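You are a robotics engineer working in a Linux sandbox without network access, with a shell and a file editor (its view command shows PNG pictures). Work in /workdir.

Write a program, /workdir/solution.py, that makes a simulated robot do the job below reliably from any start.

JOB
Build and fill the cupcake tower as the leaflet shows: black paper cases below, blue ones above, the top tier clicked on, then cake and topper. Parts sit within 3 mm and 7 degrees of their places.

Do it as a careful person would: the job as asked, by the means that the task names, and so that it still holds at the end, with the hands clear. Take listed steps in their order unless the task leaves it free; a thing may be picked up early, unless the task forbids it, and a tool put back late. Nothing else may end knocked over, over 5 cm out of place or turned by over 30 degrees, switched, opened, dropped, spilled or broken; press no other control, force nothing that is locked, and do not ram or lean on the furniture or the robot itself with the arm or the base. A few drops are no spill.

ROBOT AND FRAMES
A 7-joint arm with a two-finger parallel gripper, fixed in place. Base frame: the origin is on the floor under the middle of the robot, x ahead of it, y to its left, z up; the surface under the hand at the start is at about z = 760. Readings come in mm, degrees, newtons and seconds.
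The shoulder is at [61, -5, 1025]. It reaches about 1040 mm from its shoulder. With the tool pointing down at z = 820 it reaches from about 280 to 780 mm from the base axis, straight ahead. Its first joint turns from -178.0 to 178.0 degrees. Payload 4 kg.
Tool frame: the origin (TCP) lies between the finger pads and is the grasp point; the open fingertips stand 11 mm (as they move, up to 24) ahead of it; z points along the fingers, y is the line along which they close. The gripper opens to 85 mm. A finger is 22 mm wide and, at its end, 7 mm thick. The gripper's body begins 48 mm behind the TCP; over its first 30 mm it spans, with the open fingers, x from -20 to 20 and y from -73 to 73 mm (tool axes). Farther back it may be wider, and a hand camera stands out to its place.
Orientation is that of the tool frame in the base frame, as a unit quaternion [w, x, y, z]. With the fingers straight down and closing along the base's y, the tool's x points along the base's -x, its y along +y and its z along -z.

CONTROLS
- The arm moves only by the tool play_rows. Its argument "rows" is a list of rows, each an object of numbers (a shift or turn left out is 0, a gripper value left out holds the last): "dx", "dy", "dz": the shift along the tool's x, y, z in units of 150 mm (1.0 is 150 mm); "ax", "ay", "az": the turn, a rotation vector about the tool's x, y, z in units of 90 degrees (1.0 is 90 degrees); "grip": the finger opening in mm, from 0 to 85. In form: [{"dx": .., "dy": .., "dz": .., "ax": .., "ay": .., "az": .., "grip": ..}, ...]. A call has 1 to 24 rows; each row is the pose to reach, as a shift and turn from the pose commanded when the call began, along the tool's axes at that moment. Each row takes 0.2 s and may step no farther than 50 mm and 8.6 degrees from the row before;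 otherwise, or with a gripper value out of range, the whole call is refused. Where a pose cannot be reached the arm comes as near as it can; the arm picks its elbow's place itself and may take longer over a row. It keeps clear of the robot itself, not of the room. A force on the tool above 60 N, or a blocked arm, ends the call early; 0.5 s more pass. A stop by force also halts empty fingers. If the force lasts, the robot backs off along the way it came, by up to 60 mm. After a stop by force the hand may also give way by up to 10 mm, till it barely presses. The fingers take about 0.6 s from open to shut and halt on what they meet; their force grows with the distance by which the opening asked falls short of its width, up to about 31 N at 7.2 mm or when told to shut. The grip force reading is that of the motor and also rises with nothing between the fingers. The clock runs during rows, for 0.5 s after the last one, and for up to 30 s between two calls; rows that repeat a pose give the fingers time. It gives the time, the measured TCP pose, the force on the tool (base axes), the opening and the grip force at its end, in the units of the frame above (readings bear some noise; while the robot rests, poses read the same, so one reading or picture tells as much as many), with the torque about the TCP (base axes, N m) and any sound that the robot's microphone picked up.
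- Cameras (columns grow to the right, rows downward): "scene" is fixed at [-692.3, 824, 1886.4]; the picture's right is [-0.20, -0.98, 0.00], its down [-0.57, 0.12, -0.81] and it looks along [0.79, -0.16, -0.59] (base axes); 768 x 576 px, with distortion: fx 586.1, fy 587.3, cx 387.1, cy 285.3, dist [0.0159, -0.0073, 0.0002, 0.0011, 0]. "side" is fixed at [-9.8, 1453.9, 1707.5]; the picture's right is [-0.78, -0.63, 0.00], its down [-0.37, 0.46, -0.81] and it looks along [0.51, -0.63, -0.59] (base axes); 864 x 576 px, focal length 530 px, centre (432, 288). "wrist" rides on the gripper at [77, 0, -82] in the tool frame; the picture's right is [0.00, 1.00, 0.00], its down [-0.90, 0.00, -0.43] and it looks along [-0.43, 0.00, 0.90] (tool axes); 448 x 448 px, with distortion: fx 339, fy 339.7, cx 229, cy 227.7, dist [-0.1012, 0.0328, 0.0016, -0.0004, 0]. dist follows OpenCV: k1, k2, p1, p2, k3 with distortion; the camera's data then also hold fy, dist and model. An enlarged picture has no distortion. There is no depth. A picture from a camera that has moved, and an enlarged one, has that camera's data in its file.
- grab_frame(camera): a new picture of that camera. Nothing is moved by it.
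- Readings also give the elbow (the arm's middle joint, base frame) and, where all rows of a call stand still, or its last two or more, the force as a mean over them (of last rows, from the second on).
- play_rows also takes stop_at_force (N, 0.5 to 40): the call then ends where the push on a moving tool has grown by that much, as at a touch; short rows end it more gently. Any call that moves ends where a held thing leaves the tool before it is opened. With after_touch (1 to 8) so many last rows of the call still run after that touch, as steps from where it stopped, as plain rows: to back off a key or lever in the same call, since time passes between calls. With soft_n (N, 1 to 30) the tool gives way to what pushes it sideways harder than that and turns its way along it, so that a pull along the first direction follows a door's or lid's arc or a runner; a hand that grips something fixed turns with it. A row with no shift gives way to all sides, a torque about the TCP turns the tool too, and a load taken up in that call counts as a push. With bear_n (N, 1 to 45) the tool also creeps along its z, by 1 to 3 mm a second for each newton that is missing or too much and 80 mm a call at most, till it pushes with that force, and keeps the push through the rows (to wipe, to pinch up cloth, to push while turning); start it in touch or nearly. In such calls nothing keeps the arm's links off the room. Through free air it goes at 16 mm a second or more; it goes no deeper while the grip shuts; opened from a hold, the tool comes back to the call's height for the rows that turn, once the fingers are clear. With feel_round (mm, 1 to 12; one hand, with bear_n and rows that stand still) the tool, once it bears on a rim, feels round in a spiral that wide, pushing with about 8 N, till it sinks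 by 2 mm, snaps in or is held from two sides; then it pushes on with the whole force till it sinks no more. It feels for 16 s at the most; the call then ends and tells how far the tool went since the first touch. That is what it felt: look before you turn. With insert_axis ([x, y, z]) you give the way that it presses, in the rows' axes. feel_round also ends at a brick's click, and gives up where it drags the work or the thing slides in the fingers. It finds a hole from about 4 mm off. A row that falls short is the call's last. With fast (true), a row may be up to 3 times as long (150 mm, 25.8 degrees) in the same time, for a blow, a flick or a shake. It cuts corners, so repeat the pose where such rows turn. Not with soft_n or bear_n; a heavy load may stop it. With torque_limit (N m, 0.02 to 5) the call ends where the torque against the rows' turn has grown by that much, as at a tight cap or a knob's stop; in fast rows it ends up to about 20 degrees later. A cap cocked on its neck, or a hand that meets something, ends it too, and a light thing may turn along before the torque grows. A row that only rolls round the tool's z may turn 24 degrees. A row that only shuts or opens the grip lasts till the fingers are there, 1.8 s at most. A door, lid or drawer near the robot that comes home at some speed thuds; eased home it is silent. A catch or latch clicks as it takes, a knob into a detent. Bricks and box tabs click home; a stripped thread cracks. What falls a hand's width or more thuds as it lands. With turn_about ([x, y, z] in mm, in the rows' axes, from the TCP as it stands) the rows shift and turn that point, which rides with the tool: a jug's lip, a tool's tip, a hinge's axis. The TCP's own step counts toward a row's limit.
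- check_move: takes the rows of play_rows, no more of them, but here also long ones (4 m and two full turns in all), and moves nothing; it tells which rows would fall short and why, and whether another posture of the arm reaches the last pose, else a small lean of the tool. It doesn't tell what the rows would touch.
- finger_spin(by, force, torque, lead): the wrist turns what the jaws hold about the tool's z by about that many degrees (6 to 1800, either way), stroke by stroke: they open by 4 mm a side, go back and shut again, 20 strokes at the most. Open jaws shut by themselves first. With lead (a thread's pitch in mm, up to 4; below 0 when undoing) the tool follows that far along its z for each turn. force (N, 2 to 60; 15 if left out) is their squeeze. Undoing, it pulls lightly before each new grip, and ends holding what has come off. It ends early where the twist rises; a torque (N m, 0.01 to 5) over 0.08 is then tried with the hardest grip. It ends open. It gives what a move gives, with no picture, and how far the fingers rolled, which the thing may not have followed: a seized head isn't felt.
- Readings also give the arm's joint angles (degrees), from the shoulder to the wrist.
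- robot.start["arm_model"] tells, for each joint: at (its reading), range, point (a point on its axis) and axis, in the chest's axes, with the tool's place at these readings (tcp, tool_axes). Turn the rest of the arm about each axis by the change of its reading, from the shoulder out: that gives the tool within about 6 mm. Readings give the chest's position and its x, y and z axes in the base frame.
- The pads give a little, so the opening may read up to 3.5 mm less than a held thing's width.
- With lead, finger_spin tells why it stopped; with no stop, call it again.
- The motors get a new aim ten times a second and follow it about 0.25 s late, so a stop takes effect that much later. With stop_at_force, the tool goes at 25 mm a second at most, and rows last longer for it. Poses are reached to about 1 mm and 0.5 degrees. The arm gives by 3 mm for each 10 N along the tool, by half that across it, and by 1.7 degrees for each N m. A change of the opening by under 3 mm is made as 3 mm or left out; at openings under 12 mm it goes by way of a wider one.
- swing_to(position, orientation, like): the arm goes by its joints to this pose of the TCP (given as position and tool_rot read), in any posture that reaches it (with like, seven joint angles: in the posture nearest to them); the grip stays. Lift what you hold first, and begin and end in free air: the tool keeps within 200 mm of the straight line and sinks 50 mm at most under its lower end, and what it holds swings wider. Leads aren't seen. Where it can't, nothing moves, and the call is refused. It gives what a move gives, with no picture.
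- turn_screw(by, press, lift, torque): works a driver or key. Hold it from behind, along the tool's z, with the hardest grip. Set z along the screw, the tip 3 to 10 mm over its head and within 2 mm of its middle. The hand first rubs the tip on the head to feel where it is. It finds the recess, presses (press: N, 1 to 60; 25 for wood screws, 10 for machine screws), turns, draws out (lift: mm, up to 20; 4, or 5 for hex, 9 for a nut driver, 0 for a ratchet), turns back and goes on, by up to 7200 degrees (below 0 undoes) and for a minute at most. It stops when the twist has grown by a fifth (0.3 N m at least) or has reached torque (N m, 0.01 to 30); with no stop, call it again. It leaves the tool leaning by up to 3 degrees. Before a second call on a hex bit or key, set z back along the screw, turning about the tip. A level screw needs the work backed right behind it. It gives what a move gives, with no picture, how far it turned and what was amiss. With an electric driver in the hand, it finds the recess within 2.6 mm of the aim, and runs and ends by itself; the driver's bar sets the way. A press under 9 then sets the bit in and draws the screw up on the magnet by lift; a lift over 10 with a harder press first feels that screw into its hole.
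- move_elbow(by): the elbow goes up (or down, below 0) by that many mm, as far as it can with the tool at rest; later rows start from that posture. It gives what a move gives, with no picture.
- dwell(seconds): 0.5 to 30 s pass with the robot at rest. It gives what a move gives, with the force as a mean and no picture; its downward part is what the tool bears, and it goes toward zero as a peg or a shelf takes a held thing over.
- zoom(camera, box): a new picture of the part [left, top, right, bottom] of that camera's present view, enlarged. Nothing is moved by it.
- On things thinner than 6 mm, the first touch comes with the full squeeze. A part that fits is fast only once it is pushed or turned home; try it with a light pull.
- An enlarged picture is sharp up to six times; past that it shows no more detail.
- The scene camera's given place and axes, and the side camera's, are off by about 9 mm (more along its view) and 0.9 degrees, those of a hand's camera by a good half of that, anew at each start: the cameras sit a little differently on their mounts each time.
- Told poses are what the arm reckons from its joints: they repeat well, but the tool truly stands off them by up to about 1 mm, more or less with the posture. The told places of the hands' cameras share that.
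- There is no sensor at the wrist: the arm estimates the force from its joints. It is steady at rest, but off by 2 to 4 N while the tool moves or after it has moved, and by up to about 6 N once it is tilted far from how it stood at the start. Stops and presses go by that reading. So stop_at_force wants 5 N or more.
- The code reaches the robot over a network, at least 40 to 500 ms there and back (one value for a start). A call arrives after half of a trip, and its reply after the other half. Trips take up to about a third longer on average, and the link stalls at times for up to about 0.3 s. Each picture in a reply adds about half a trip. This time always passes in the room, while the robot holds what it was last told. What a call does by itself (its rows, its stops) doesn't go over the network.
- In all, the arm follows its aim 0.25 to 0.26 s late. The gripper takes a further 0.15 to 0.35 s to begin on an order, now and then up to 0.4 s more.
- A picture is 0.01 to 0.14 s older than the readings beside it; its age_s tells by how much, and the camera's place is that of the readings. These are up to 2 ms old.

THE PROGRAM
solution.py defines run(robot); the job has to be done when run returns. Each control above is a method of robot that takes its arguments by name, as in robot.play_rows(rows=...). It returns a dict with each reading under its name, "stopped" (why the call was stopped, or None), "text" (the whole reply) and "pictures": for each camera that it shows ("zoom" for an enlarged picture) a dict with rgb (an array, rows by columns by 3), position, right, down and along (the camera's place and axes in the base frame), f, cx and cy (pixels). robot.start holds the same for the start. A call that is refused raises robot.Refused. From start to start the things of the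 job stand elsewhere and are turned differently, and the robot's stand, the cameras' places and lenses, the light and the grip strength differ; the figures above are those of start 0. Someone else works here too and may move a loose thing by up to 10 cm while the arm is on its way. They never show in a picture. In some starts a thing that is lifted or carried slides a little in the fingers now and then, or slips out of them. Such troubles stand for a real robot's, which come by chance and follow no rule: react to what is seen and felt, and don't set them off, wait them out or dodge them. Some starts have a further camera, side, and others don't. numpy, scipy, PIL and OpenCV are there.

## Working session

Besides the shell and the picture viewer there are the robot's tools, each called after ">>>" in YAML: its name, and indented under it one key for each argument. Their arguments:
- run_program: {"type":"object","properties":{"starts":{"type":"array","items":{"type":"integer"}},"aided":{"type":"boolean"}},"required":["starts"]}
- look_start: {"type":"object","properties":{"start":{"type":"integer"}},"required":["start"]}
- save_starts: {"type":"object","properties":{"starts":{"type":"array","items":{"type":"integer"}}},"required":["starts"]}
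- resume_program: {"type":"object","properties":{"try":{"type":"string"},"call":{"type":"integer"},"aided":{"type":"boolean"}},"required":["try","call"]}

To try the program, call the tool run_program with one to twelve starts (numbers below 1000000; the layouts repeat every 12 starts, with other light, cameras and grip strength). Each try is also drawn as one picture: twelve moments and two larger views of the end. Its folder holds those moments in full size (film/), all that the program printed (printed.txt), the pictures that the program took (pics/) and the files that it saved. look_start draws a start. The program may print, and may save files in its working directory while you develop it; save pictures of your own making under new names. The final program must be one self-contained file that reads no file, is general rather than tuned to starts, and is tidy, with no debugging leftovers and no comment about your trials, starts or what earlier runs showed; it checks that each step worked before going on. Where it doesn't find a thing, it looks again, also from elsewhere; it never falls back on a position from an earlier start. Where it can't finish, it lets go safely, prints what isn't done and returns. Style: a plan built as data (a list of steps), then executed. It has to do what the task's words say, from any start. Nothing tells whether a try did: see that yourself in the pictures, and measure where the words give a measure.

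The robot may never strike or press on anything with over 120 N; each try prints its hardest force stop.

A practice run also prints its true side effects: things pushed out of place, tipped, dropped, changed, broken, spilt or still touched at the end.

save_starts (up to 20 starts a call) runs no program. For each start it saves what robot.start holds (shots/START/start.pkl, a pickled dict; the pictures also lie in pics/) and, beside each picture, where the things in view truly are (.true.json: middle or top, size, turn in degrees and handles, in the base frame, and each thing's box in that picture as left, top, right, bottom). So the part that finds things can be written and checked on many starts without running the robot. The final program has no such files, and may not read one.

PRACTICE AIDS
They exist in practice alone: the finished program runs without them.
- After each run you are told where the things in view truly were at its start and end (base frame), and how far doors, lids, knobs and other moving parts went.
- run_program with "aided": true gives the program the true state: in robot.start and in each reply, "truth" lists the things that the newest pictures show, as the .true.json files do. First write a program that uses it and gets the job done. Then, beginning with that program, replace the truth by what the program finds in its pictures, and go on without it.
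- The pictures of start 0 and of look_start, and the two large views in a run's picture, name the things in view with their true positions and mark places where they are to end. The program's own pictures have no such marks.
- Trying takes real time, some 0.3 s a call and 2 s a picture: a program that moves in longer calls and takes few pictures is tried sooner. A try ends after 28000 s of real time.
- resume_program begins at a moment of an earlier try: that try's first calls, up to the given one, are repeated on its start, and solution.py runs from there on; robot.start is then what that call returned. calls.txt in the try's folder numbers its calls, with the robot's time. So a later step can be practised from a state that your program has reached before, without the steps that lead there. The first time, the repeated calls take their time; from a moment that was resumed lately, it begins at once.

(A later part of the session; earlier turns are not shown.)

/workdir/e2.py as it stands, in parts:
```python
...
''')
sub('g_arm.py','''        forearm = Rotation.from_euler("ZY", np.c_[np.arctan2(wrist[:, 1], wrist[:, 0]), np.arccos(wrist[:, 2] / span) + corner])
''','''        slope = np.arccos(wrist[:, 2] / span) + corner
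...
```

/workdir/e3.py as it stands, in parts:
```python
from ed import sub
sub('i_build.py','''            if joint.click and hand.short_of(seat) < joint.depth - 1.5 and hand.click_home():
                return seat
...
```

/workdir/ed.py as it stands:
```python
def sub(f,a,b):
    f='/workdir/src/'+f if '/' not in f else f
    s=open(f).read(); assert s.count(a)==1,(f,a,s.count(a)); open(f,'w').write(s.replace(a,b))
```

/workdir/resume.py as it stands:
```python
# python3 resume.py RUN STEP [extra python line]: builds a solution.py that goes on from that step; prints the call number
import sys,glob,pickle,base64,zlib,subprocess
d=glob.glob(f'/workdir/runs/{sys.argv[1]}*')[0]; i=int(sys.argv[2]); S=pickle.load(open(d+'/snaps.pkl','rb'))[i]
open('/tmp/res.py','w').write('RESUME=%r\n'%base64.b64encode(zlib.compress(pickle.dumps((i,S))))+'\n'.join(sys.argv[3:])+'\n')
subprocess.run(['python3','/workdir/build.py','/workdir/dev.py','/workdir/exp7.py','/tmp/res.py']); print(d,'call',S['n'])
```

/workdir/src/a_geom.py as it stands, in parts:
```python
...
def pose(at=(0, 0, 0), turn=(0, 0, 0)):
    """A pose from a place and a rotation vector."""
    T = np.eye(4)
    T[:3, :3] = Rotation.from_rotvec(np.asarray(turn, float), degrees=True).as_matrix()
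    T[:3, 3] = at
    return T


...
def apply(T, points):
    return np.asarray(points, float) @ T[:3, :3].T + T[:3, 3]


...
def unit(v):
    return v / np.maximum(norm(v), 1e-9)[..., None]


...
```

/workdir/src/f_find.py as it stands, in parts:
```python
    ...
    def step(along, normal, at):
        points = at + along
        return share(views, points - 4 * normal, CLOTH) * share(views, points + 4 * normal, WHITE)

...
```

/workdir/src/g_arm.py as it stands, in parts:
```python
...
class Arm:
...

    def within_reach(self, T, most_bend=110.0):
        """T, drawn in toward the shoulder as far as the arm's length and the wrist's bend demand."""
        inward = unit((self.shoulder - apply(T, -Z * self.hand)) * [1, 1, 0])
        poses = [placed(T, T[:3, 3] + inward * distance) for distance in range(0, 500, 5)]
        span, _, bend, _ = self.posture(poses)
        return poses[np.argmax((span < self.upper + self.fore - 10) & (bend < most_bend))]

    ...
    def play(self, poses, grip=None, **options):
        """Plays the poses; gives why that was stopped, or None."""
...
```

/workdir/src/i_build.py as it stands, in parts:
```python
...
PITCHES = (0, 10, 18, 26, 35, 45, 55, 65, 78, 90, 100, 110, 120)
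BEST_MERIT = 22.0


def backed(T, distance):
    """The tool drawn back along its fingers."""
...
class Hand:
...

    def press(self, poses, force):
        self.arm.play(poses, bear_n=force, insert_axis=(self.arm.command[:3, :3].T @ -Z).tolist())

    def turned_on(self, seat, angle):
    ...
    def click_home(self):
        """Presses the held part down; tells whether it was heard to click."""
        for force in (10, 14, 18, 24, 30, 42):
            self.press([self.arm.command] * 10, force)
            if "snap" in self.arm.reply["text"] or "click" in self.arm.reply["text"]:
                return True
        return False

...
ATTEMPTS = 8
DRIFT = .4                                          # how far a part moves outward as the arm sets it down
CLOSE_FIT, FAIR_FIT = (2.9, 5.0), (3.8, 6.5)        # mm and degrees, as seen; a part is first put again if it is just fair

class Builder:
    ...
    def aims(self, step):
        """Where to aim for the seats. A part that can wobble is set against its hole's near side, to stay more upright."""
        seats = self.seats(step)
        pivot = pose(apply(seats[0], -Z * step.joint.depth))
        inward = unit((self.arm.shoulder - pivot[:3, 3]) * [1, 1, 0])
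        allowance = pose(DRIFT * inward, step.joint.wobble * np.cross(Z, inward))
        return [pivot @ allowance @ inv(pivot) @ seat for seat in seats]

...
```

```bash
cd /workdir && d=$(ls -d runs/070*) && grep -A14 "base" $d/log.txt | sed -E "s/'insert_axis': \[[^]]*\]//" | cut -c1-220; grep "judge" $d/log.txt
```

```text
  #379 pic 2 base [0, 0, 448, 448]
measure middle tier [507.3 418.4 857.4] y42.5 t0.2 d [ 0. -0.  0.] [-0.  0. -0.] met nan rate 0.16
  #380 play 2  {'stop_at_force': 8} 714.7 [503.7, 417.3, 1008.6] j [40, 37, -13, 63, 15, 72, -41] F [-0.1, 0.7, 3.0] o 12.9 43.0  
  #381 play 2  {'stop_at_force': 6} 715.9 [504.2, 417.4, 996.2] j [40, 37, -12, 65, 15, 70, -42] F [0.1, -0.1, 4.6] o 12.9 43.0  
short 1.297779770676243
  #382 play 10  {'bear_n': 10, } 718.5 [504.6, 417.7, 996.0] j [40, 37, -12, 65, 15, 69, -42] F [0.2, -0.7, 9.2] o 12.9 42.8  ['mean force: [0.24, -0.7, 8.65]']
  #383 play 10  {'bear_n': 14, } 721.1 [505.1, 417.8, 995.8] j [40, 37, -12, 66, 15, 69, -42] F [0.0, -0.9, 13.9] o 12.9 42.8  ['mean force: [0.03, -0.97, 13.07]']
  #384 play 10  {'bear_n': 18, } 723.8 [505.5, 417.8, 995.6] j [40, 37, -12, 66, 15, 68, -42] F [-0.1, -0.6, 17.3] o 12.9 43.1  ['mean force: [-0.17, -0.74, 16.93]']
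  #385 play 10  {'bear_n': 24, } 726.4 [505.8, 418.2, 994.3] j [40, 37, -12, 67, 15, 67, -43] F [0.1, -0.2, 22.7] o 12.9 42.6  ['mean force: [0.07, -0.55, 22.16]', 'heard: snap']
  #386 play 4 g=25.0  728.8 [506.7, 418.7, 993.9] j [40, 37, -12, 67, 15, 67, -43] F [-0.5, 0.4, 0.9] o 25.2 0.0  ['mean force: [-0.27, 0.42, 1.3]']
  #387 play 7   730.8 [489.5, 414.2, 1049.8] j [41, 34, -12, 60, 14, 78, -42] F [0.8, 0.9, -1.0] o 25.2 0.0  
  #388 pic 3 after [110, 99, 338, 327]
  #389 play 16   735.7 [486.1, 429.9, 1085.1] j [42, 51, -25, 22, 24, 112, 48] F [-0.8, 0.0, 2.4] o 25.2 0.1  
  #390 play 4 g=85.0  737.9 [486.3, 429.8, 1084.6] j [42, 51, -25, 22, 24, 112, 48] F [0.2, -0.2, 2.7] o 85.1 0.1  ['mean force: [0.24, -0.08, 2.72]']
  #391 pic 4 after [160, 104, 352, 296]
judge [ 0.2 -0.   0.2] turn 0.1
```

```bash
cd /workdir && python3 - <<'E'
from ed import sub
sub('i_build.py','''    def press(self, poses, force):
        self.arm.play(poses, bear_n=force, insert_axis=(self.arm.command[:3, :3].T @ -Z).tolist())
''','''    def press(self, poses, force, way=-Z):
        self.arm.play(poses, bear_n=force, insert_axis=(self.arm.command[:3, :3].T @ unit(way)).tolist())
''')
sub('i_build.py','''        """Presses the held part down; tells whether it was heard to click."""
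        for force in (10, 14, 18, 24, 30, 42):
            self.press([self.arm.command] * 10, force)
''','''        """Presses the held part down, and inward as much as the arm gives outward; tells whether it was heard to click."""
        for force in (25, 32, 42):
            self.press([self.arm.command] * 10, force, SPLAY * self.arm.inward(self.arm.pose[:3, 3]) - Z)
''')
sub('i_build.py','''DRIFT = .4                                          # how far a part moves outward as the arm sets it down
''','')
sub('i_build.py','''BEST_MERIT = 22.0
''','''BEST_MERIT = 22.0
SPLAY = .23                         # pressing down, the arm gives outward by this share of what it gives upward
TOUCH_GIVE = 1.8                    # how far it gives upward as it sets a part down
''')
sub('i_build.py','''        inward = unit((self.arm.shoulder - pivot[:3, 3]) * [1, 1, 0])
        allowance = pose(DRIFT * inward, step.joint.wobble * np.cross(Z, inward))
''','''        inward, wobble = self.arm.inward(pivot[:3, 3]), step.joint.wobble
        allowance = pose(turn=wobble * np.cross(Z, inward)) if wobble else pose(SPLAY * TOUCH_GIVE * inward)
''')
sub('g_arm.py','''    def within_reach(self, T, most_bend=110.0):
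        """T, drawn in toward the shoulder as far as the arm's length and the wrist's bend demand."""
        inward = unit((self.shoulder - apply(T, -Z * self.hand)) * [1, 1, 0])
''','''    def inward(self, point):
        """The level direction from the point toward the shoulder."""
        return unit((self.shoulder - point) * [1, 1, 0])

    def within_reach(self, T, most_bend=110.0):
        """T, drawn in toward the shoulder as far as the arm's length and the wrist's bend demand."""
        inward = self.inward(apply(T, -Z * self.hand))
''')
E
python3 resume.py 069_start382 14 'LAST=14'
```

```text
/workdir/runs/069_start382 call 368
```

>>> resume_program:
  try: "069_start382"
  call: 368
  aided: true

```text
start 382: the program ran to its end; ended at 731 s after 20 calls; force stops 0; side effects: none; picture: runs/071_start382/film.png
truly, at the start (base frame, mm): bottom tier middle [507.0, 418.0, 784.0], turned -49.0 degrees; mini chocolate cupcake middle [178.0, 728.0, 793.0], turned 6.0 degrees; mini chocolate cupcake middle [326.0, 634.0, 793.0], turned -40.0 degrees; mini chocolate cupcake middle [219.0, 627.0, 793.0], turned -73.0 degrees; mini chocolate cupcake middle [362.0, 518.0, 793.0], turned -106.0 degrees; mini chocolate cupcake middle [153.0, 585.0, 793.0], turned -166.0 degrees; mini chocolate cupcake middle [210.0, 505.0, 793.0], turned 73.0 degrees; mini vanilla cupcake middle [269.0, 684.0, 793.0], turned -65.0 degrees; mini vanilla cupcake middle [36.0, 664.0, 781.0], turned 55.0 degrees; mini vanilla cupcake middle [275.0, 577.0, 793.0], turned -61.0 degrees; mini vanilla cupcake middle [297.0, 456.0, 793.0], turned -72.0 degrees; red banded pillar middle [543.0, 197.0, 806.0], turned -45.0 degrees; blue banded pillar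 middle [593.0, 115.0, 804.0], turned 135.0 degrees; middle tier middle [663.0, 252.0, 787.0], turned -45.0 degrees; little iced cake middle [655.0, 78.0, 791.0], turned -147.0 degrees; life ring topper middle [714.0, 40.0, 804.0], turned -45.0 degrees
truly, at the end (base frame, mm): bottom tier middle [507.0, 418.0, 784.0], turned -49.0 degrees; mini chocolate cupcake middle [483.0, 346.0, 807.0], turned -50.0 degrees; mini chocolate cupcake middle [532.0, 490.0, 807.0], turned -49.0 degrees; mini chocolate cupcake middle [433.0, 403.0, 807.0], turned -48.0 degrees; mini chocolate cupcake middle [557.0, 361.0, 807.0], turned -49.0 degrees; mini chocolate cupcake middle [582.0, 434.0, 807.0], turned -49.0 degrees; mini chocolate cupcake middle [457.0, 475.0, 807.0], turned -50.0 degrees; mini vanilla cupcake middle [506.0, 366.0, 887.0], turned -48.0 degrees; mini vanilla cupcake middle [559.0, 417.0, 887.0], turned -49.0 degrees; mini vanilla cupcake middle [455.0, 419.0, 887.0], turned -48.0 degrees; mini vanilla cupcake middle [509.0, 470.0, 887.0], turned -48.0 degrees; blue banded pillar middle [507.0, 418.0, 917.0], turned -134.0 degrees; middle tier middle [507.0, 418.0, 876.0], turned -46.0 degrees; little iced cake middle [655.0, 78.0, 791.0], turned -147.0 degrees; life ring topper middle [714.0, 41.0, 804.0], turned -45.0 degrees; top tier middle [507.0, 418.0, 964.0], turned 112.0 degrees
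DONE
```

```bash
cd /workdir && d=$(ls -d runs/071*) && grep -A8 "base" $d/log.txt | sed -E "s/'insert_axis': \[[^]]*\]//" | cut -c1-220; grep "judge" $d/log.txt
```

```text
  #379 pic 2 base [0, 0, 448, 448]
measure middle tier [507.3 418.4 857.4] y42.5 t0.2 d [ 0. -0.  0.] [-0.  0. -0.] met nan rate 0.15
  #380 play 2  {'stop_at_force': 8} 714.7 [504.0, 416.7, 1007.9] j [40, 37, -12, 63, 15, 73, -42] F [0.0, 0.1, 2.9] o 12.9 42.5  
  #381 play 2  {'stop_at_force': 6} 715.9 [504.1, 417.6, 995.8] j [40, 37, -12, 65, 15, 70, -42] F [0.6, 0.5, 4.0] o 12.9 42.7  
short 1.2554176767744138
  #382 play 10  {'bear_n': 25, } 718.5 [503.3, 416.6, 993.8] j [40, 36, -12, 67, 15, 67, -43] F [0.5, 0.0, 24.6] o 12.9 42.9  ['mean force: [0.76, 0.37, 20.95]', 'heard: snap']
  #383 play 4 g=25.0  721.2 [503.0, 416.2, 994.1] j [40, 36, -12, 68, 15, 67, -43] F [0.7, 0.6, 1.8] o 25.2 0.1  ['mean force: [0.74, 0.62, 2.04]']
  #384 play 7   723.2 [486.0, 410.9, 1050.2] j [41, 33, -12, 62, 14, 77, -42] F [0.9, -0.4, 1.1] o 25.2 0.2  
  #385 pic 3 after [106, 91, 334, 319]
judge [ 0.2  0.2 -0.9] turn 0.5
```

```bash
cd /workdir && md5sum solution.py final_v3.py && ls && wc -l src/*.py && cat build.py && cat lint.py
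```

```text
f47ae2926bdab7c6aacc6bd160c686ff  solution.py
c3e00fe31a1fbc564f36e68c7f69eccb  final_v3.py
afters.pkl
build.py
cal006s.pkl
cup.pkl
cup2.pkl
dev.py
e1.py
e2.py
e3.py
e4.py
e5.py
e6.py
ed.py
ends.pkl
ends_069.pkl
ends_old.pkl
exp1.py
exp10.py
exp11.py
exp12.py
exp13.py
exp14.py
exp15.py
exp16.py
exp17.py
exp18.py
exp19.py
exp2.py
exp3.py
exp4.py
exp5.py
exp6.py
exp7.py
exp8.py
exp9.py
explib.py
fake.py
fake1.py
final_v1.py
final_v2.py
final_v3.py
lg.py
light.pkl
lint.py
loads.pkl
m0.npy
m2.py
measure.py
mont.py
o1.py
o10.py
o100.py
o101.py
o102.py
o11.py
o12.py
o13.py
o14.py
o15.py
o16.py
o17.py
o18.py
o2.py
o20.py
o21.py
o22.py
o23.py
o24.py
o25.py
o26.py
o27.py
o28.py
o29.py
o3.py
o30.py
o31.py
o32.py
o33.py
o34.py
o35.py
o36.py
o37.py
o38.py
o39.py
o4.out
o4.py
o40.py
o41.py
o42.py
o43.py
o44.py
o45.py
o46.py
o47.py
o48.py
o49.py
o5.py
o50.py
o51.py
o52.py
o53.py
o54.py
o55.py
o56.py
o57.py
o6.py
o60.py
o61.py
o62.py
o63.py
o64.py
o65.py
o66.out
o66.py
o67.py
o68.py
o69.py
o7.py
o70.py
o71.py
o72.py
o73.py
o74.py
o75.py
o76.py
o77.py
o78.py
o79.py
o8.py
o80.py
o81.py
o82.pkl
o82.py
o83.py
o84.pkl
o84.py
o84o.pkl
o84x.pkl
o84y.pkl
o84z.pkl
o85.py
o86.py
o87.pkl
o87.py
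o88.py
o89.py
o9.py
o90.py
o91.py
o92.py
o94.pkl
o94.py
o95.py
o96.py
o97.py
o98.py
o99.py
off.py
pics
places.pkl
raw.sh
resume.py
runs
shots
sl.sh
solution.py
src
src_bak1
src_bak10
src_bak11
src_bak12
src_bak2
src_bak3
src_bak4
src_bak5
src_bak6
src_bak7
src_bak8
src_bak9
start0
surv
tr.sh
v
vid.py
  110 src/a_geom.py
   77 src/b_shape.py
  136 src/c_kinds.py
  192 src/d_view.py
   90 src/e_fit.py
  160 src/f_find.py
  260 src/g_arm.py
  202 src/h_eyes.py
  584 src/i_build.py
 1811 total
import glob,re,sys
s=''.join(open(f).read() for f in sorted(glob.glob('/workdir/src/*.py')))
if not sys.argv[1:]: s=''.join(l for l in s.splitlines(True) if not re.match(r'\s*(P\(|DEBUG\(|TAG\[0\])',l))
for f in sys.argv[1:]: s+='\n\n'+open(f).read()
open('/workdir/solution.py','w').write(s.rstrip()+'\n')
import ast,re,builtins,collections
s=open('solution.py').read(); t=ast.parse(s)
words=collections.Counter(re.findall(r'[A-Za-z_]\w*',re.sub(r'(""".*?"""|#[^\n]*)','',s,flags=re.S)))
defs=set()
for n in ast.walk(t):
    if isinstance(n,(ast.FunctionDef,ast.ClassDef)): defs.add(n.name)
    if isinstance(n,ast.Name) and isinstance(n.ctx,ast.Store): defs.add(n.id)
    if isinstance(n,ast.arg): defs.add(n.arg)
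    if isinstance(n,ast.alias): defs.add(n.asname or n.name)
    if isinstance(n,ast.ExceptHandler) and n.name: defs.add(n.name)
    if isinstance(n,ast.Attribute) and isinstance(n.ctx,ast.Store): defs.add(n.attr)
print('once',[d for d in defs if words[d]==1])
print('undefined',{n.id for n in ast.walk(t) if isinstance(n,ast.Name) and n.id not in defs and not hasattr(builtins,n.id)})
for f in ast.walk(t):
    if isinstance(f,ast.FunctionDef):
        st={n.id for n in ast.walk(f) if isinstance(n,ast.Name) and isinstance(n.ctx,ast.Store)}|{a.arg for a in f.args.args}
        ld={n.id for n in ast.walk(f) if isinstance(n,ast.Name) and isinstance(n.ctx,ast.Load)}
        u=st-ld-{'_','self'}
        if u: print('unused in',f.name,u)
print('long',[i+1 for i,l in enumerate(s.split('\n')) if len(l)>128])
```

```bash
cd /workdir && cat src/i_build.py
```

```text
# ---------------------------------------------------------------- the plan

@dataclass
class Joint:
    depth: float        # how far the part sinks in
    turns: int          # in how many turns about its axis the part is right; 0: in any
    lean: float         # how far the hand may lean from the part's axis
    keyed: bool = False
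    click: bool = False
    wobble: float = 0.0     # how far the part can lean in it


WELL = Joint(WELL_DEPTH, 1, 35)
SQUARE = Joint(PEG_HEIGHT, 4, 20, keyed=True)
SNAP = Joint(9, 0, 20, click=True)
DOWEL = Joint(20, 0, 35)
HOLE = Joint(19, 2, 90, wobble=2)
TABLE = Joint(0, 0, 120)


@dataclass(eq=False)
class Step:
    """Puts a part of a kind on the part of an earlier step, at a seat in that part's frame."""
    kind: Kind
    on: "Step" = None
    seat: np.ndarray = None
    joint: Joint = None
    clicked: bool = False   # whether its joint has been heard to click
    thing: Thing = None     # the part, once it is seen to sit right


def make_plan():
    """The leaflet's steps, in its order. The bottom tier stays where it stands."""
    bottom = Step(BOTTOM)
    red = Step(RED_PILLAR, bottom, Z * 36, SQUARE)
    lower = [Step(CHOCOLATE, bottom, well + Z * (28 - WELL_DEPTH), WELL) for well in BOTTOM_WELLS]
    middle = Step(MIDDLE, red, Z * 62, SQUARE)
    blue = Step(BLUE_PILLAR, middle, Z * 24, SQUARE)
    upper = [Step(VANILLA, middle, well + Z * (10 - WELL_DEPTH), WELL) for well in MIDDLE_WELLS]
    top = Step(TOP, blue, Z * 62, SNAP)
    cake = Step(CAKE, top, Z * 20, DOWEL)
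    topper = Step(TOPPER, cake, Z * 25, HOLE)
    return [bottom, red, *lower, middle, blue, *upper, top, cake, topper]


# ---------------------------------------------------------------- handling

HOVER, LEAST_HOVER = 75.0, 45.0     # how far the hand keeps back before it takes a part, and after it lets go
PITCHES = (0, 10, 18, 26, 35, 45, 55, 65, 78, 90, 100, 110, 120)
BEST_MERIT = 22.0
SPLAY = .23                         # pressing down, the arm gives outward by this share of what it gives upward
TOUCH_GIVE = 1.8                    # how far it gives upward as it sets a part down


def backed(T, distance):
    """The tool drawn back along its fingers."""
    return T @ pose(-Z * distance)


def grasps(thing, hold, most_lean):
    """The ways to take a thing by a hold: (how awkward, the tool's pose in the thing's frame)."""
    up = thing.pose[2, :3]
    pitches = sorted({sign * pitch for pitch in PITCHES if pitch <= most_lean for sign in (1, -1)})
    sides = hold.sides or bearing(up) * (tilt_of(thing.pose) > 4) + np.arange(0, 360, 15)
    for side, pitch, roll, shift in itertools.product(sides, pitches, hold.rolls, hold.shifts):
        for dip in {hold.dip, min(hold.dip, 6) if pitch else hold.dip}:
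            tips = pose(Z * hold.height, Y * roll) @ spin(side) @ pose(turn=Y * pitch) @ DOWN @ pose([shift, 0, dip])
            if up @ tips[:3, 2] < -.5:
                hides_stick = thing.kind is TOPPER and pitch > 0
                cost = .35 * abs(pitch) + .1 * abs(roll) + abs(shift) + 3 * (dip < hold.dip) + 6 * hides_stick
                yield cost, backed(tips, tip_reach(hold.width))


class Hand:
    """Takes parts, and puts them down."""

    def __init__(self, arm, eyes, room):
        self.arm, self.eyes, self.room = arm, eyes, room
        self.hold, self.origin, self.vacated = None, None, []

    def merit(self, poses, opening, ignore=(), hover=HOVER):
        """How well the open hand can come to each pose and go again; minus infinity where it can't."""
        poses, merit = np.asarray(poses), np.full(len(poses), -np.inf)
        ease = np.array([self.arm.ease(backed(poses, distance)) for distance in (0, hover, HOVER)])
        able = ease[:2].min(axis=0) > 0
        if able.any():
            balls = hand_balls(opening)
            gap = np.min([self.room.clearance(backed(poses[able], back), balls, ignore) for back in (0, 22, 45)], axis=0)
            score = .6 * np.minimum(gap / 9, 1) + .4 * np.minimum(ease.min(axis=0)[able] / 22, 1)
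            merit[able] = np.where(gap > .8, BEST_MERIT * score, -np.inf)
        return merit

    def turning(self, poses):
        """What it costs to turn the hand to each pose."""
        return .01 * np.abs(wrap(np.array([lean_and_yaw(T)[1] for T in poses]) - lean_and_yaw(self.arm.pose)[1]))

    def choose_grasp(self, thing, seats, joint):
        """The best way to take the thing that also lets it be put on one of the seats: (merit, hold, grasp)."""
        holds = [replace(hold, gape=hold.width + spare) for spare in (20, 9) for hold in thing.kind.holds]
        best = (-np.inf, None, None)
        for hold, handicap in zip(holds, itertools.count(0, 25)):
            ways = list(grasps(thing, hold, joint.lean)) if seats and best[0] < 2 * BEST_MERIT - handicap else []
            if not ways:
                continue
            poses = thing.pose @ np.array([grasp for _, grasp in ways])
            merits = self.merit(poses, hold.gape, [thing] * (thing.kind is TOPPER)) - self.turning(poses)
            merits -= [cost + handicap for cost, _ in ways]
            for i in np.argsort(-merits):
                if merits[i] + BEST_MERIT <= best[0] + 1:
                    break
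                total = merits[i] + self.merit(np.array(seats) @ ways[i][1], hold.width + 12, [thing], LEAST_HOVER + 8).max()
                if total > best[0]:
                    best = (total, hold, ways[i][1])
        return best

    def stands_flat(self, thing):
        """Whether the thing stands upright on the cloth or a board; if so, its pose is set to that."""
        height = thing.pose[2, 3] - self.room.level
        support = 0 if height < BOARD / 2 else BOARD
        flat = tilt_of(thing.pose) < 6 and abs(height - support) < 3.5 and thing.kind is not TOPPER
        if flat:
            thing.pose = raised(aligned(thing.pose, Z), support - height)
        return flat

    def approach(self, thing, seats, joint):
        """Brings the open hand over the thing and measures it from there; gives the pose in which to take it."""
        arm, eyes, name = self.arm, self.eyes, thing.kind.name
        checked = not self.stands_flat(thing) and eyes.inspect(thing)
        for _ in range(4):
            _, self.hold, grasp = self.choose_grasp(thing, seats, joint)
            if grasp is None:
                raise Trouble(f"the {name} can't be reached")
            hover = backed(thing.pose @ grasp, HOVER)
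            arm.grip(min(arm.opening, self.hold.gape))
            arm.travel(hover)
            arm.grip(self.hold.gape)
            TAG[0] = 'hover'
            views = [eyes.view(thing)]
            slack = (4, 4, .7, 1, 1, 5) if self.stands_flat(thing) else (2, 2, 1, 1.5, 1.5, 2)
            if eyes.measure(thing, views, slack) or checked:
                goal = thing.pose @ grasp
                step = inv(hover) @ backed(goal, HOVER)
                in_line = norm(step[:3, 3]) < 9 and norm(turn_of(step)) < 20
                if in_line and self.merit([goal], arm.opening, [thing])[0] > -np.inf:
                    return goal
            else:
                checked = eyes.inspect(thing, views)
                if not checked:
                    break
        raise Trouble(f"the {name} is no longer where it was")

    def take(self, thing, seats, joint):
        """Closes the fingers on the thing, in a way that suits one of the seats."""
        arm = self.arm
        goal = self.approach(thing, seats, joint)
        arm.slide(backed(goal, 55))
        if not arm.feel(goal, 7):
            arm.slide(backed(goal, HOVER))
            raise Trouble(f"the fingers met something on their way to the {thing.kind.name}")
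        self.close(thing.kind)
        held = inv(arm.pose) @ thing.pose
        arm.load, self.origin = Thing(thing.kind, pose(-Y * apply(held, Z * self.hold.height)[1]) @ held), thing.pose
        self.room.things.remove(thing)

    def pick(self, thing, seats, joint):
        """Takes the thing and lifts it."""
        arm = self.arm
        self.take(thing, seats, joint)
        if self.stands_flat(thing):
            self.vacated.append(thing.pose[:3, 3])
        in_stand = thing.kind is TOPPER and tilt_of(thing.pose) < 12
        lifted = pose(28 * (thing.pose[:3, 2] if in_stand else Z)) @ arm.command
        for _ in range(3):
            stopped = not self.holds() or arm.slide(lifted, step=7)
            if stopped or not self.holds() or arm.reply["grip_force"] < .3:
                self.look_at_load()
            if not stopped:
                return
        raise Trouble(f"the {thing.kind.name} didn't come up with the fingers")

    def close(self, kind):
        """Shuts the fingers. On a soft part they can lose their hold before they settle, so the hand stays till they have."""
        for _ in range(6):
            if not self.arm.play([self.arm.command] * (20 if kind.soft else 4), self.hold.squeeze):
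                break

    def holds(self):
        """Whether the fingers' readings allow for the part being there; a soft one is held too lightly to be felt."""
        felt = self.arm.reply["grip_force"] > 1 or self.arm.load.kind.soft
        return felt and abs(self.arm.opening - self.hold.width) < 7.5

    def sees_load(self):
        """Measures how the held part sits in the fingers; gives the view, if it is there."""
        TAG[0] = 'load'
        return self.holds() and self.eyes.measure_load(self.hold)

    def look_at_load(self):
        arm, kind = self.arm, self.arm.load.kind
        views = self.sees_load()
        if not views:
            raise Trouble(f"the {kind.name} has slipped")
        if kind is RED_PILLAR:
            yaws = np.arange(0, 90, 1.5)
            scores = peg_scores(views, arm.pose @ arm.load.pose @ pose(Z * 62.2), yaws)
            P('peg yaw', wrap(yaws[gaussian_filter1d(scores, 2, mode="wrap").argmax()], 90))
            arm.load.pose = arm.load.pose @ spin(wrap(yaws[gaussian_filter1d(scores, 2, mode="wrap").argmax()], 90))

    def lift_clear(self):
        """Draws the held part straight up out of whatever it sits in."""
        arm = self.arm
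        higher = [raised(arm.command, height) for height in range(0, 40, 6)]
        clear = self.room.clearance(higher, np.pad(arm.load.hull(), ((0, 0), (0, 1)))) > 4
        if not clear[0]:
            arm.play(higher[1:1 + clear.argmax() if clear.any() else None])

    def carry(self, seats, joint):
        """Carries the held part over the best of the seats; gives that seat's number."""
        arm = self.arm
        for _ in range(3):
            self.lift_clear()
            goals = np.array(seats) @ inv(arm.load.pose)
            merit = self.merit(goals, self.hold.width + 12, hover=LEAST_HOVER) - self.turning(goals)
            merit -= .01 * norm(goals[:, :3, 3] - arm.pose[:3, 3])
            try:
                for i in np.argsort(-merit)[:8]:
                    if merit[i] > -np.inf and arm.route(raised(goals[i], joint.depth + 25)) is not None:
                        arm.travel(raised(goals[i], joint.depth + 25))
                        return i
                break
            except Slip:
                self.look_at_load()
        raise Trouble(f"the {arm.load.kind.name} can't be brought to its place")

    def hover(self, seats, joint):
        """Carries the held part over a seat, and again if it turns out to sit askew; gives that seat's number."""
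        for _ in range(3):
            number, before = self.carry(seats, joint), self.arm.load.pose
            self.look_at_load()
            if norm(turn_of(inv(before) @ self.arm.load.pose)) < 6:
                break
        return number

    def short_of(self, seat):
        """How far the held part is above the seat."""
        return (self.arm.pose @ self.arm.load.pose)[2, 3] - seat[2, 3]

    def lower(self, seat, joint):
        goal = seat @ inv(self.arm.load.pose)
        if self.short_of(seat) > joint.depth + 5:
            self.arm.feel(raised(goal, joint.depth + 4), 8)
        self.arm.feel(raised(goal, -1), 6)
        P('short', self.short_of(seat))

    def press(self, poses, force, way=-Z):
        self.arm.play(poses, bear_n=force, insert_axis=(self.arm.command[:3, :3].T @ unit(way)).tolist())

    def turned_on(self, seat, angle):
        """The tool's pose, at its present height, with the held part turned so far from the seat."""
        goal = seat @ spin(angle) @ inv(self.arm.load.pose)
        return raised(goal, self.arm.command[2, 3] - goal[2, 3])

    def work_in(self, seat, joint):
        """Turns the held part on a square peg until that is in, and rocks it if it then binds; gives the turn."""
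        way = max((1, -1), key=lambda way: self.arm.ease([self.turned_on(seat, way * a) for a in (35, 70, 105)]).min())
        for angle in way * np.arange(0, 105, 8):
            if angle:
                self.press([self.turned_on(seat, angle - way * back) for back in (6, 4, 2, 0, 0)], 5)
                P('twist', angle, self.short_of(seat))
                if self.short_of(seat) < joint.depth - 2:
                    self.lower(seat @ spin(angle), joint)
            if 3 < self.short_of(seat) < joint.depth - 2.5:
                self.press([self.turned_on(seat, angle - way * back) for back in (1, 3, 1, 0, -1) * 2], 12)
                P('rock', angle, self.short_of(seat))
            if self.short_of(seat) < joint.depth / 2:
                break
        return angle

    def click_home(self):
        """Presses the held part down, and inward as much as the arm gives outward; tells whether it was heard to click."""
        for force in (25, 32, 42):
            self.press([self.arm.command] * 10, force, SPLAY * self.arm.inward(self.arm.pose[:3, 3]) - Z)
            if "snap" in self.arm.reply["text"] or "click" in self.arm.reply["text"]:
                return True
        return False

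    def release(self, seat):
        """Lets go of the held part and draws back; gives it as a thing in the room."""
        arm = self.arm
        thing = Thing(arm.load.kind, seat)
        arm.grip(max(self.hold.width, arm.opening) + 12)
        arm.load = None
        self.room.things.append(thing)
        arm.slide(backed(arm.command, HOVER if arm.ease([backed(arm.command, HOVER)]) > -1.5 else LEAST_HOVER))
        return thing

    def lean_back(self, thing, joint):
        """Tips a part that leans across its hole over to the wall at which its foot stands; gives it anew."""
        self.take(thing, [aligned(thing.pose, Z)], joint)
        righted = aligned(thing.pose, Z - np.radians(joint.wobble) * heading(bearing(thing.pose[:3, 2])))
        self.arm.slide(righted @ inv(thing.pose) @ self.arm.command, step=2)
        return self.release(righted)

    def parking(self, thing, boards=True):
        """Places near by where the thing could be left for a moment: on the bare cloth, or where parts stood on a board."""
        room, size = self.room, thing.kind.size
        inland = apply(room.table, STRIP[room.cloth < -size] + Z * BOARD)
        spots = np.vstack([apply(room.table, STRIP[room.cloth > size + 6])] +
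                          [inland[norm(inland - place) < 25] for place in self.vacated if boards])
        free = np.min([other.distance(spots + Z * 15) for other in room.things if other is not thing], axis=0)
        worth = np.minimum(free - size, 45) - .1 * np.abs(norm(spots - self.arm.shoulder) - 580)
        worth -= .05 * norm(spots - thing.middle)
        spots, chosen = spots[free > size + 10][np.argsort(-worth[free > size + 10])], []
        while len(spots) and len(chosen) < 4:
            chosen.append(pose(spots[0]))
            spots = spots[norm(spots - spots[0]) > 70]
        return chosen

    def make_ready(self, thing, seats, joint):
        """Sets down a thing that can't go straight to its seat: upright, or else lying a handier way round."""
        spots = self.parking(thing)
        upright = [spot @ spin(yaw) for spot in spots for yaw in range(0, 360, 15) if thing.kind is not TOPPER]
        rests = upright
        if self.choose_grasp(thing, upright, TABLE)[2] is None:
            self.room.things.remove(thing)
            lying = [Thing(thing.kind, spot @ way @ spin(bearing(way[2]) - bearing(thing.pose[2])))
                     for spot in spots[:2] for rest in thing.kind.rests if 45 < rest[0] < 100
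                     for way in stances(thing.kind, rest)[::2]]
            merits = [self.choose_grasp(other, upright[:24] or seats, TABLE if upright else joint)[0] for other in lying]
            rests = [other.pose for other, merit in zip(lying, merits) if merit > max(merits) - 8]
            self.room.things.append(thing)
        self.pick(thing, rests, TABLE)
        rest = rests[self.hover(rests, TABLE)]
        self.lower(rest, TABLE)
        self.release(rest)

    def let_go(self):
        """Empties the hand: a part that is still held is put back where it was taken from."""
        arm = self.arm
        if arm.load is None:
            return
        if self.sees_load() or self.holds() and not arm.load.kind.soft:
            try:
                self.carry([self.origin], TABLE)
                self.lower(self.origin, TABLE)
            except Trouble:
                arm.feel(raised(arm.command, -self.short_of(pose(Z * self.room.level))), 6)
        self.room.things.remove(self.release(self.origin))


# ---------------------------------------------------------------- building

ATTEMPTS = 8
CLOSE_FIT, FAIR_FIT = (2.9, 5.0), (3.8, 6.5)        # mm and degrees, as seen; a part is first put again if it is just fair


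class Builder:
    """Carries out the steps of a plan."""

    def __init__(self, robot, plan):
        self.robot, self.plan, self.room = robot, plan, Room()
        self.arm = Arm(robot, self.room)
        self.eyes = Eyes(robot, self.arm, self.room)
        self.hand = Hand(self.arm, self.eyes, self.room)
        self.sought = False     # whether the tower has been sought anew in the present step

    def survey(self):
        TAG[0] = 'survey'
        self.eyes.survey([step.kind for step in self.plan if step.thing is None])

    def take_stock(self):
        """Finds the bottom tier, and then the other parts."""
        self.room.things = []
        TAG[0] = 'cal'
        self.plan[0].thing = self.eyes.find_table()
        self.room.things = [self.plan[0].thing]
        self.survey()

    def seats(self, step):
        """The poses in which the step's part is right. The bottom tier sets the turn of all parts."""
        seat = placed(self.plan[0].thing.pose, apply(aligned(step.on.thing.pose, Z), step.seat))
        count = step.joint.turns or 24
        return [aligned(seat, Z) @ spin(360 * k / count) for k in range(count)]

    def aims(self, step):
        """Where to aim for the seats. A part that can wobble is set against its hole's near side, to stay more upright."""
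        seats = self.seats(step)
        pivot = pose(apply(seats[0], -Z * step.joint.depth))
        inward, wobble = self.arm.inward(pivot[:3, 3]), step.joint.wobble
        allowance = pose(turn=wobble * np.cross(Z, inward)) if wobble else pose(SPLAY * TOUCH_GIVE * inward)
        return [pivot @ allowance @ inv(pivot) @ seat for seat in seats]

    def gauge(self):
        """The highest part of the tower that shows well where the tower stands."""
        return [step.thing for step in self.plan if step.thing and step.kind in (BOTTOM, MIDDLE, TOP, CAKE)][-1]

    def measure_tower(self, views, slack=2.0):
        gauge = self.gauge()
        before = gauge.pose[:3, 3]
        reaches = [reach for reach in (16, 8, 4, 2, 1, 1) if reach <= 2 * slack]
        seen = self.eyes.measure(gauge, views, (slack, slack, .5, .3, .3, slack), reaches)
        for thing in self.room.things:
            if thing.seated and thing is not gauge:
                thing.pose = pose(gauge.pose[:3, 3] - before) @ thing.pose
        return seen

    def seek_tower(self):
        """Looks from farther off for a tower that has been shifted or turned."""
        bottom, tower = self.plan[0].thing, [thing for thing in self.room.things if thing.seated]
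        views = self.eyes.views_from([(bottom.middle, turn, 35, 460) for turn in (70, -70)])

        def attempt(start):
            parts = [Thing(thing.kind, start @ inv(bottom.pose) @ thing.pose) for thing in tower if thing is not bottom]
            T, met = refine(views, BOTTOM, start, parts, (8, 8, .5, .3, .3, 8), (13, 8, 4, 2, 1))
            P('seek', sh(T), met)
            return np.nan_to_num(met), T

        places = [T[:3, 3] for T in [bottom.pose, *guesses(views, BOTTOM, around(bottom.pose[:3, 3], 130, 6), 1)]]
        starts = [placed(bottom.pose, place) @ spin(yaw) for place in places for yaw in (0, 20, -20)]
        met, T = max(map(attempt, starts), key=lambda found: found[0])
        if met > .45:
            move = T @ inv(bottom.pose)
            for thing in tower:
                thing.pose = move @ thing.pose

    def candidates(self, step):
        """The loose parts for a step. One at its seat comes first; then one by the tower, which others would hem in."""
        seat, tower = self.seats(step)[0][:3, 3], self.plan[0].thing.middle
        things = [thing for thing in self.room.things if thing.kind is step.kind and not thing.seated]
        return ([thing for thing in things if norm(thing.pose[:3, 3] - seat) < 30] or
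                [thing for thing in things if norm((thing.middle - tower)[:2]) < 150] or things)

    def fetch(self, step):
        """Takes up a part for the step, setting it down on the way if the hand needs another grip."""
        seats = self.aims(step)
        for _ in range(4):
            things = self.candidates(step)
            if not things:
                raise Trouble(f"no {step.kind.name} is to be seen")
            merits = [self.hand.choose_grasp(thing, seats, step.joint)[0] for thing in things]
            P('merits', np.round(merits, 1))
            if max(merits) > -np.inf:
                return self.hand.pick(things[np.argmax(merits)], seats, step.joint)
            self.hand.make_ready(min(things, key=lambda thing: tilt_of(thing.pose)), seats, step.joint)
        raise Trouble(f"the {step.kind.name} can't be taken so that it would go on")

    def even_out(self, seat, angle):
        """Turns the tier under the held pillar till it is square with the bottom one; a twist drags it along."""
        turn = 0.0
        for _ in range(5):
            TAG[0] = 'even'
            seen = self.measure_tower([self.eyes.view()], 4)
            askew = wrap(bearing(self.gauge().pose[:3, 0]) - bearing(self.plan[0].thing.pose[:3, 0]), 90)
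            P('dragged', askew)
            if not seen or abs(askew) < 1.2:
                break
            turn = -askew - .7 * np.sign(askew)
            self.arm.play([self.hand.turned_on(seat, angle + turn * part) for part in (.3, .6, 1, 1)])
            angle += turn
        if turn:
            self.arm.slide(self.hand.turned_on(seat, angle - 2 * np.sign(turn)))

    def sight(self, step, number):
        """Measures the tower from where the hand hovers; gives the step's seat of that number."""
        TAG[0] = 'base'
        if self.measure_tower([self.eyes.view()]) is False and not self.sought:
            self.sought = True
            raise Trouble("the tower isn't where it was")
        return self.aims(step)[number]

    def insert(self, step):
        """Puts the held part into its joint; gives the seat."""
        hand, joint = self.hand, step.joint
        for _ in range(4):
            seat = self.sight(step, hand.hover(self.aims(step), joint))
            hand.lower(seat, joint)
            angle = hand.work_in(seat, joint) if joint.keyed else 0
            if joint.keyed and step.on.kind is MIDDLE and hand.short_of(seat) < 4:
                self.even_out(seat, angle)
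            if joint.click and not step.clicked and hand.short_of(seat) < joint.depth - 1.5:
                step.clicked = hand.click_home()
            if hand.hold.squeeze and joint.depth > WELL_DEPTH:
                hand.look_at_load()
            if step.clicked or not joint.click and hand.short_of(seat) < 4:
                return seat
        raise Trouble(f"the {step.kind.name} doesn't go in")

    def thread(self, step):
        """Puts the topper's stick into its hole. The white stick doesn't show over the cake, so it is measured on the way."""
        hand, joint = self.hand, step.joint
        over_cloth = [spot @ spin(yaw) @ placed(hand.origin, Z * 16)
                      for spot in hand.parking(Thing(step.kind, hand.origin), boards=False) for yaw in range(0, 360, 15)]
        follow = hand.sees_load if hand.hold.rolls[1:] else self.eyes.measure_slide
        for _ in range(4):
            hand.carry(over_cloth or [hand.origin], TABLE)
            hand.look_at_load()
            seat = self.sight(step, hand.carry(self.aims(step), joint))
            if follow():
                hand.lower(raised(seat, joint.depth - 5), TABLE)
                if hand.short_of(seat) < joint.depth - 3 and follow():
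                    hand.lower(seat, TABLE)
                    return seat
        raise Trouble(f"the {step.kind.name} doesn't go in")

    def put(self, step):
        """Puts a part in the step's place; gives it, as it is then seen to sit."""
        if step.kind is TOPPER and any(thing.kind is TOPPER and tilt_of(thing.pose) > 45 for thing in self.room.things):
            step = replace(step, joint=replace(step.joint, turns=0))        # a second grip will turn it right
        self.fetch(step)
        thing = self.confirm(self.hand.release((self.thread if step.kind is TOPPER else self.insert)(step)))
        for _ in range(2):
            if step.joint.wobble and step.joint.turns and tilt_of(thing.pose) > step.joint.wobble + 1.7:
                P('lean back', tilt_of(thing.pose))
                thing = self.confirm(self.hand.lean_back(thing, step.joint))
        return thing

    def confirm(self, thing):
        """Measures a part that has just been let go."""
        TAG[0] = 'after'
        if not self.eyes.inspect(thing, [self.eyes.view(thing)]):
            self.room.things.remove(thing)
            raise Trouble(f"the {thing.kind.name} didn't stay in its place")
        return thing

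    def recover(self, step):
        """Empties the hand and looks at everything again; gives the step's part if that is on the tower."""
        self.hand.let_go()
        TAG[0] = 'recover'
        views = self.eyes.views_from([(self.gauge().middle, turn, 35, 380) for turn in (60, -60)])
        if not self.measure_tower(views, 8):
            if self.plan[1].thing is None:
                return self.take_stock()
            self.seek_tower()
        thing = Thing(step.kind, self.seats(step)[0])
        self.room.things = [other for other in self.room.things if other.seated or other.distance(thing.pose[:3, 3]) > 10]
        if self.eyes.inspect(thing):
            self.room.things.append(thing)
            return thing
        return self.survey()

    def judge(self, step, thing, most_shift, most_turn):
        """Counts the step as done if the thing sits well enough."""
        seat = min(self.seats(step), key=lambda seat: norm(turn_of(inv(seat) @ thing.pose)))
        turn = norm(turn_of(inv(seat) @ thing.pose)) if thing.kind.shows_turn else tilt_of(thing.pose)
        shift = apply(thing.pose, Z * 20) - apply(seat, Z * 20)
        P('judge', shift.round(1), 'turn %.1f' % turn)
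        if step.joint is WELL:                      # a case may ride on the well's rim with one side
            shift[2] += WELL_RADIUS * np.sin(np.radians(tilt_of(thing.pose)))
        fits = max(norm(shift[:2]), shift[2], -shift[2] / 2) < most_shift and turn < most_turn
        if fits and step.clicked == step.joint.click:
            thing.pose = placed(aligned(thing.pose, Z), seat[:3, 3])
            thing.seated, step.thing = True, thing
        else:
            print(f"The {thing.kind.name} doesn't sit right yet.")

    def carry_out(self, step):
        """Works on a step until its part is seen to sit right; gives why that failed, or None."""
        trouble, misfits, self.sought = None, 0, False
        for _ in range(ATTEMPTS):
            try:
                if step.on is None:
                    return self.take_stock()
                thing = self.recover(step) if trouble else None
                self.judge(step, thing or self.put(step), *(CLOSE_FIT if misfits < 2 else FAIR_FIT))
                if step.thing:
                    return None
                trouble, misfits = None, misfits + 1
            except (Trouble, self.robot.Refused) as error:
                P('TROUBLE', error)
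                trouble = str(error)
                print(f"Looking again, as {trouble}.")
        return trouble or f"the {step.kind.name} doesn't sit right"


def run(robot):
    plan = make_plan()
    builder = Builder(robot, plan)
    for number, step in enumerate(plan):
        failure = builder.carry_out(step)
        if failure:
            print(f"Stopped, as {failure}. Not done: " + ", ".join(later.kind.name for later in plan[number:]))
            with suppress(Trouble, robot.Refused):
                builder.hand.let_go()
            return
    print("The tower is built, and each part was seen to sit right.")
```

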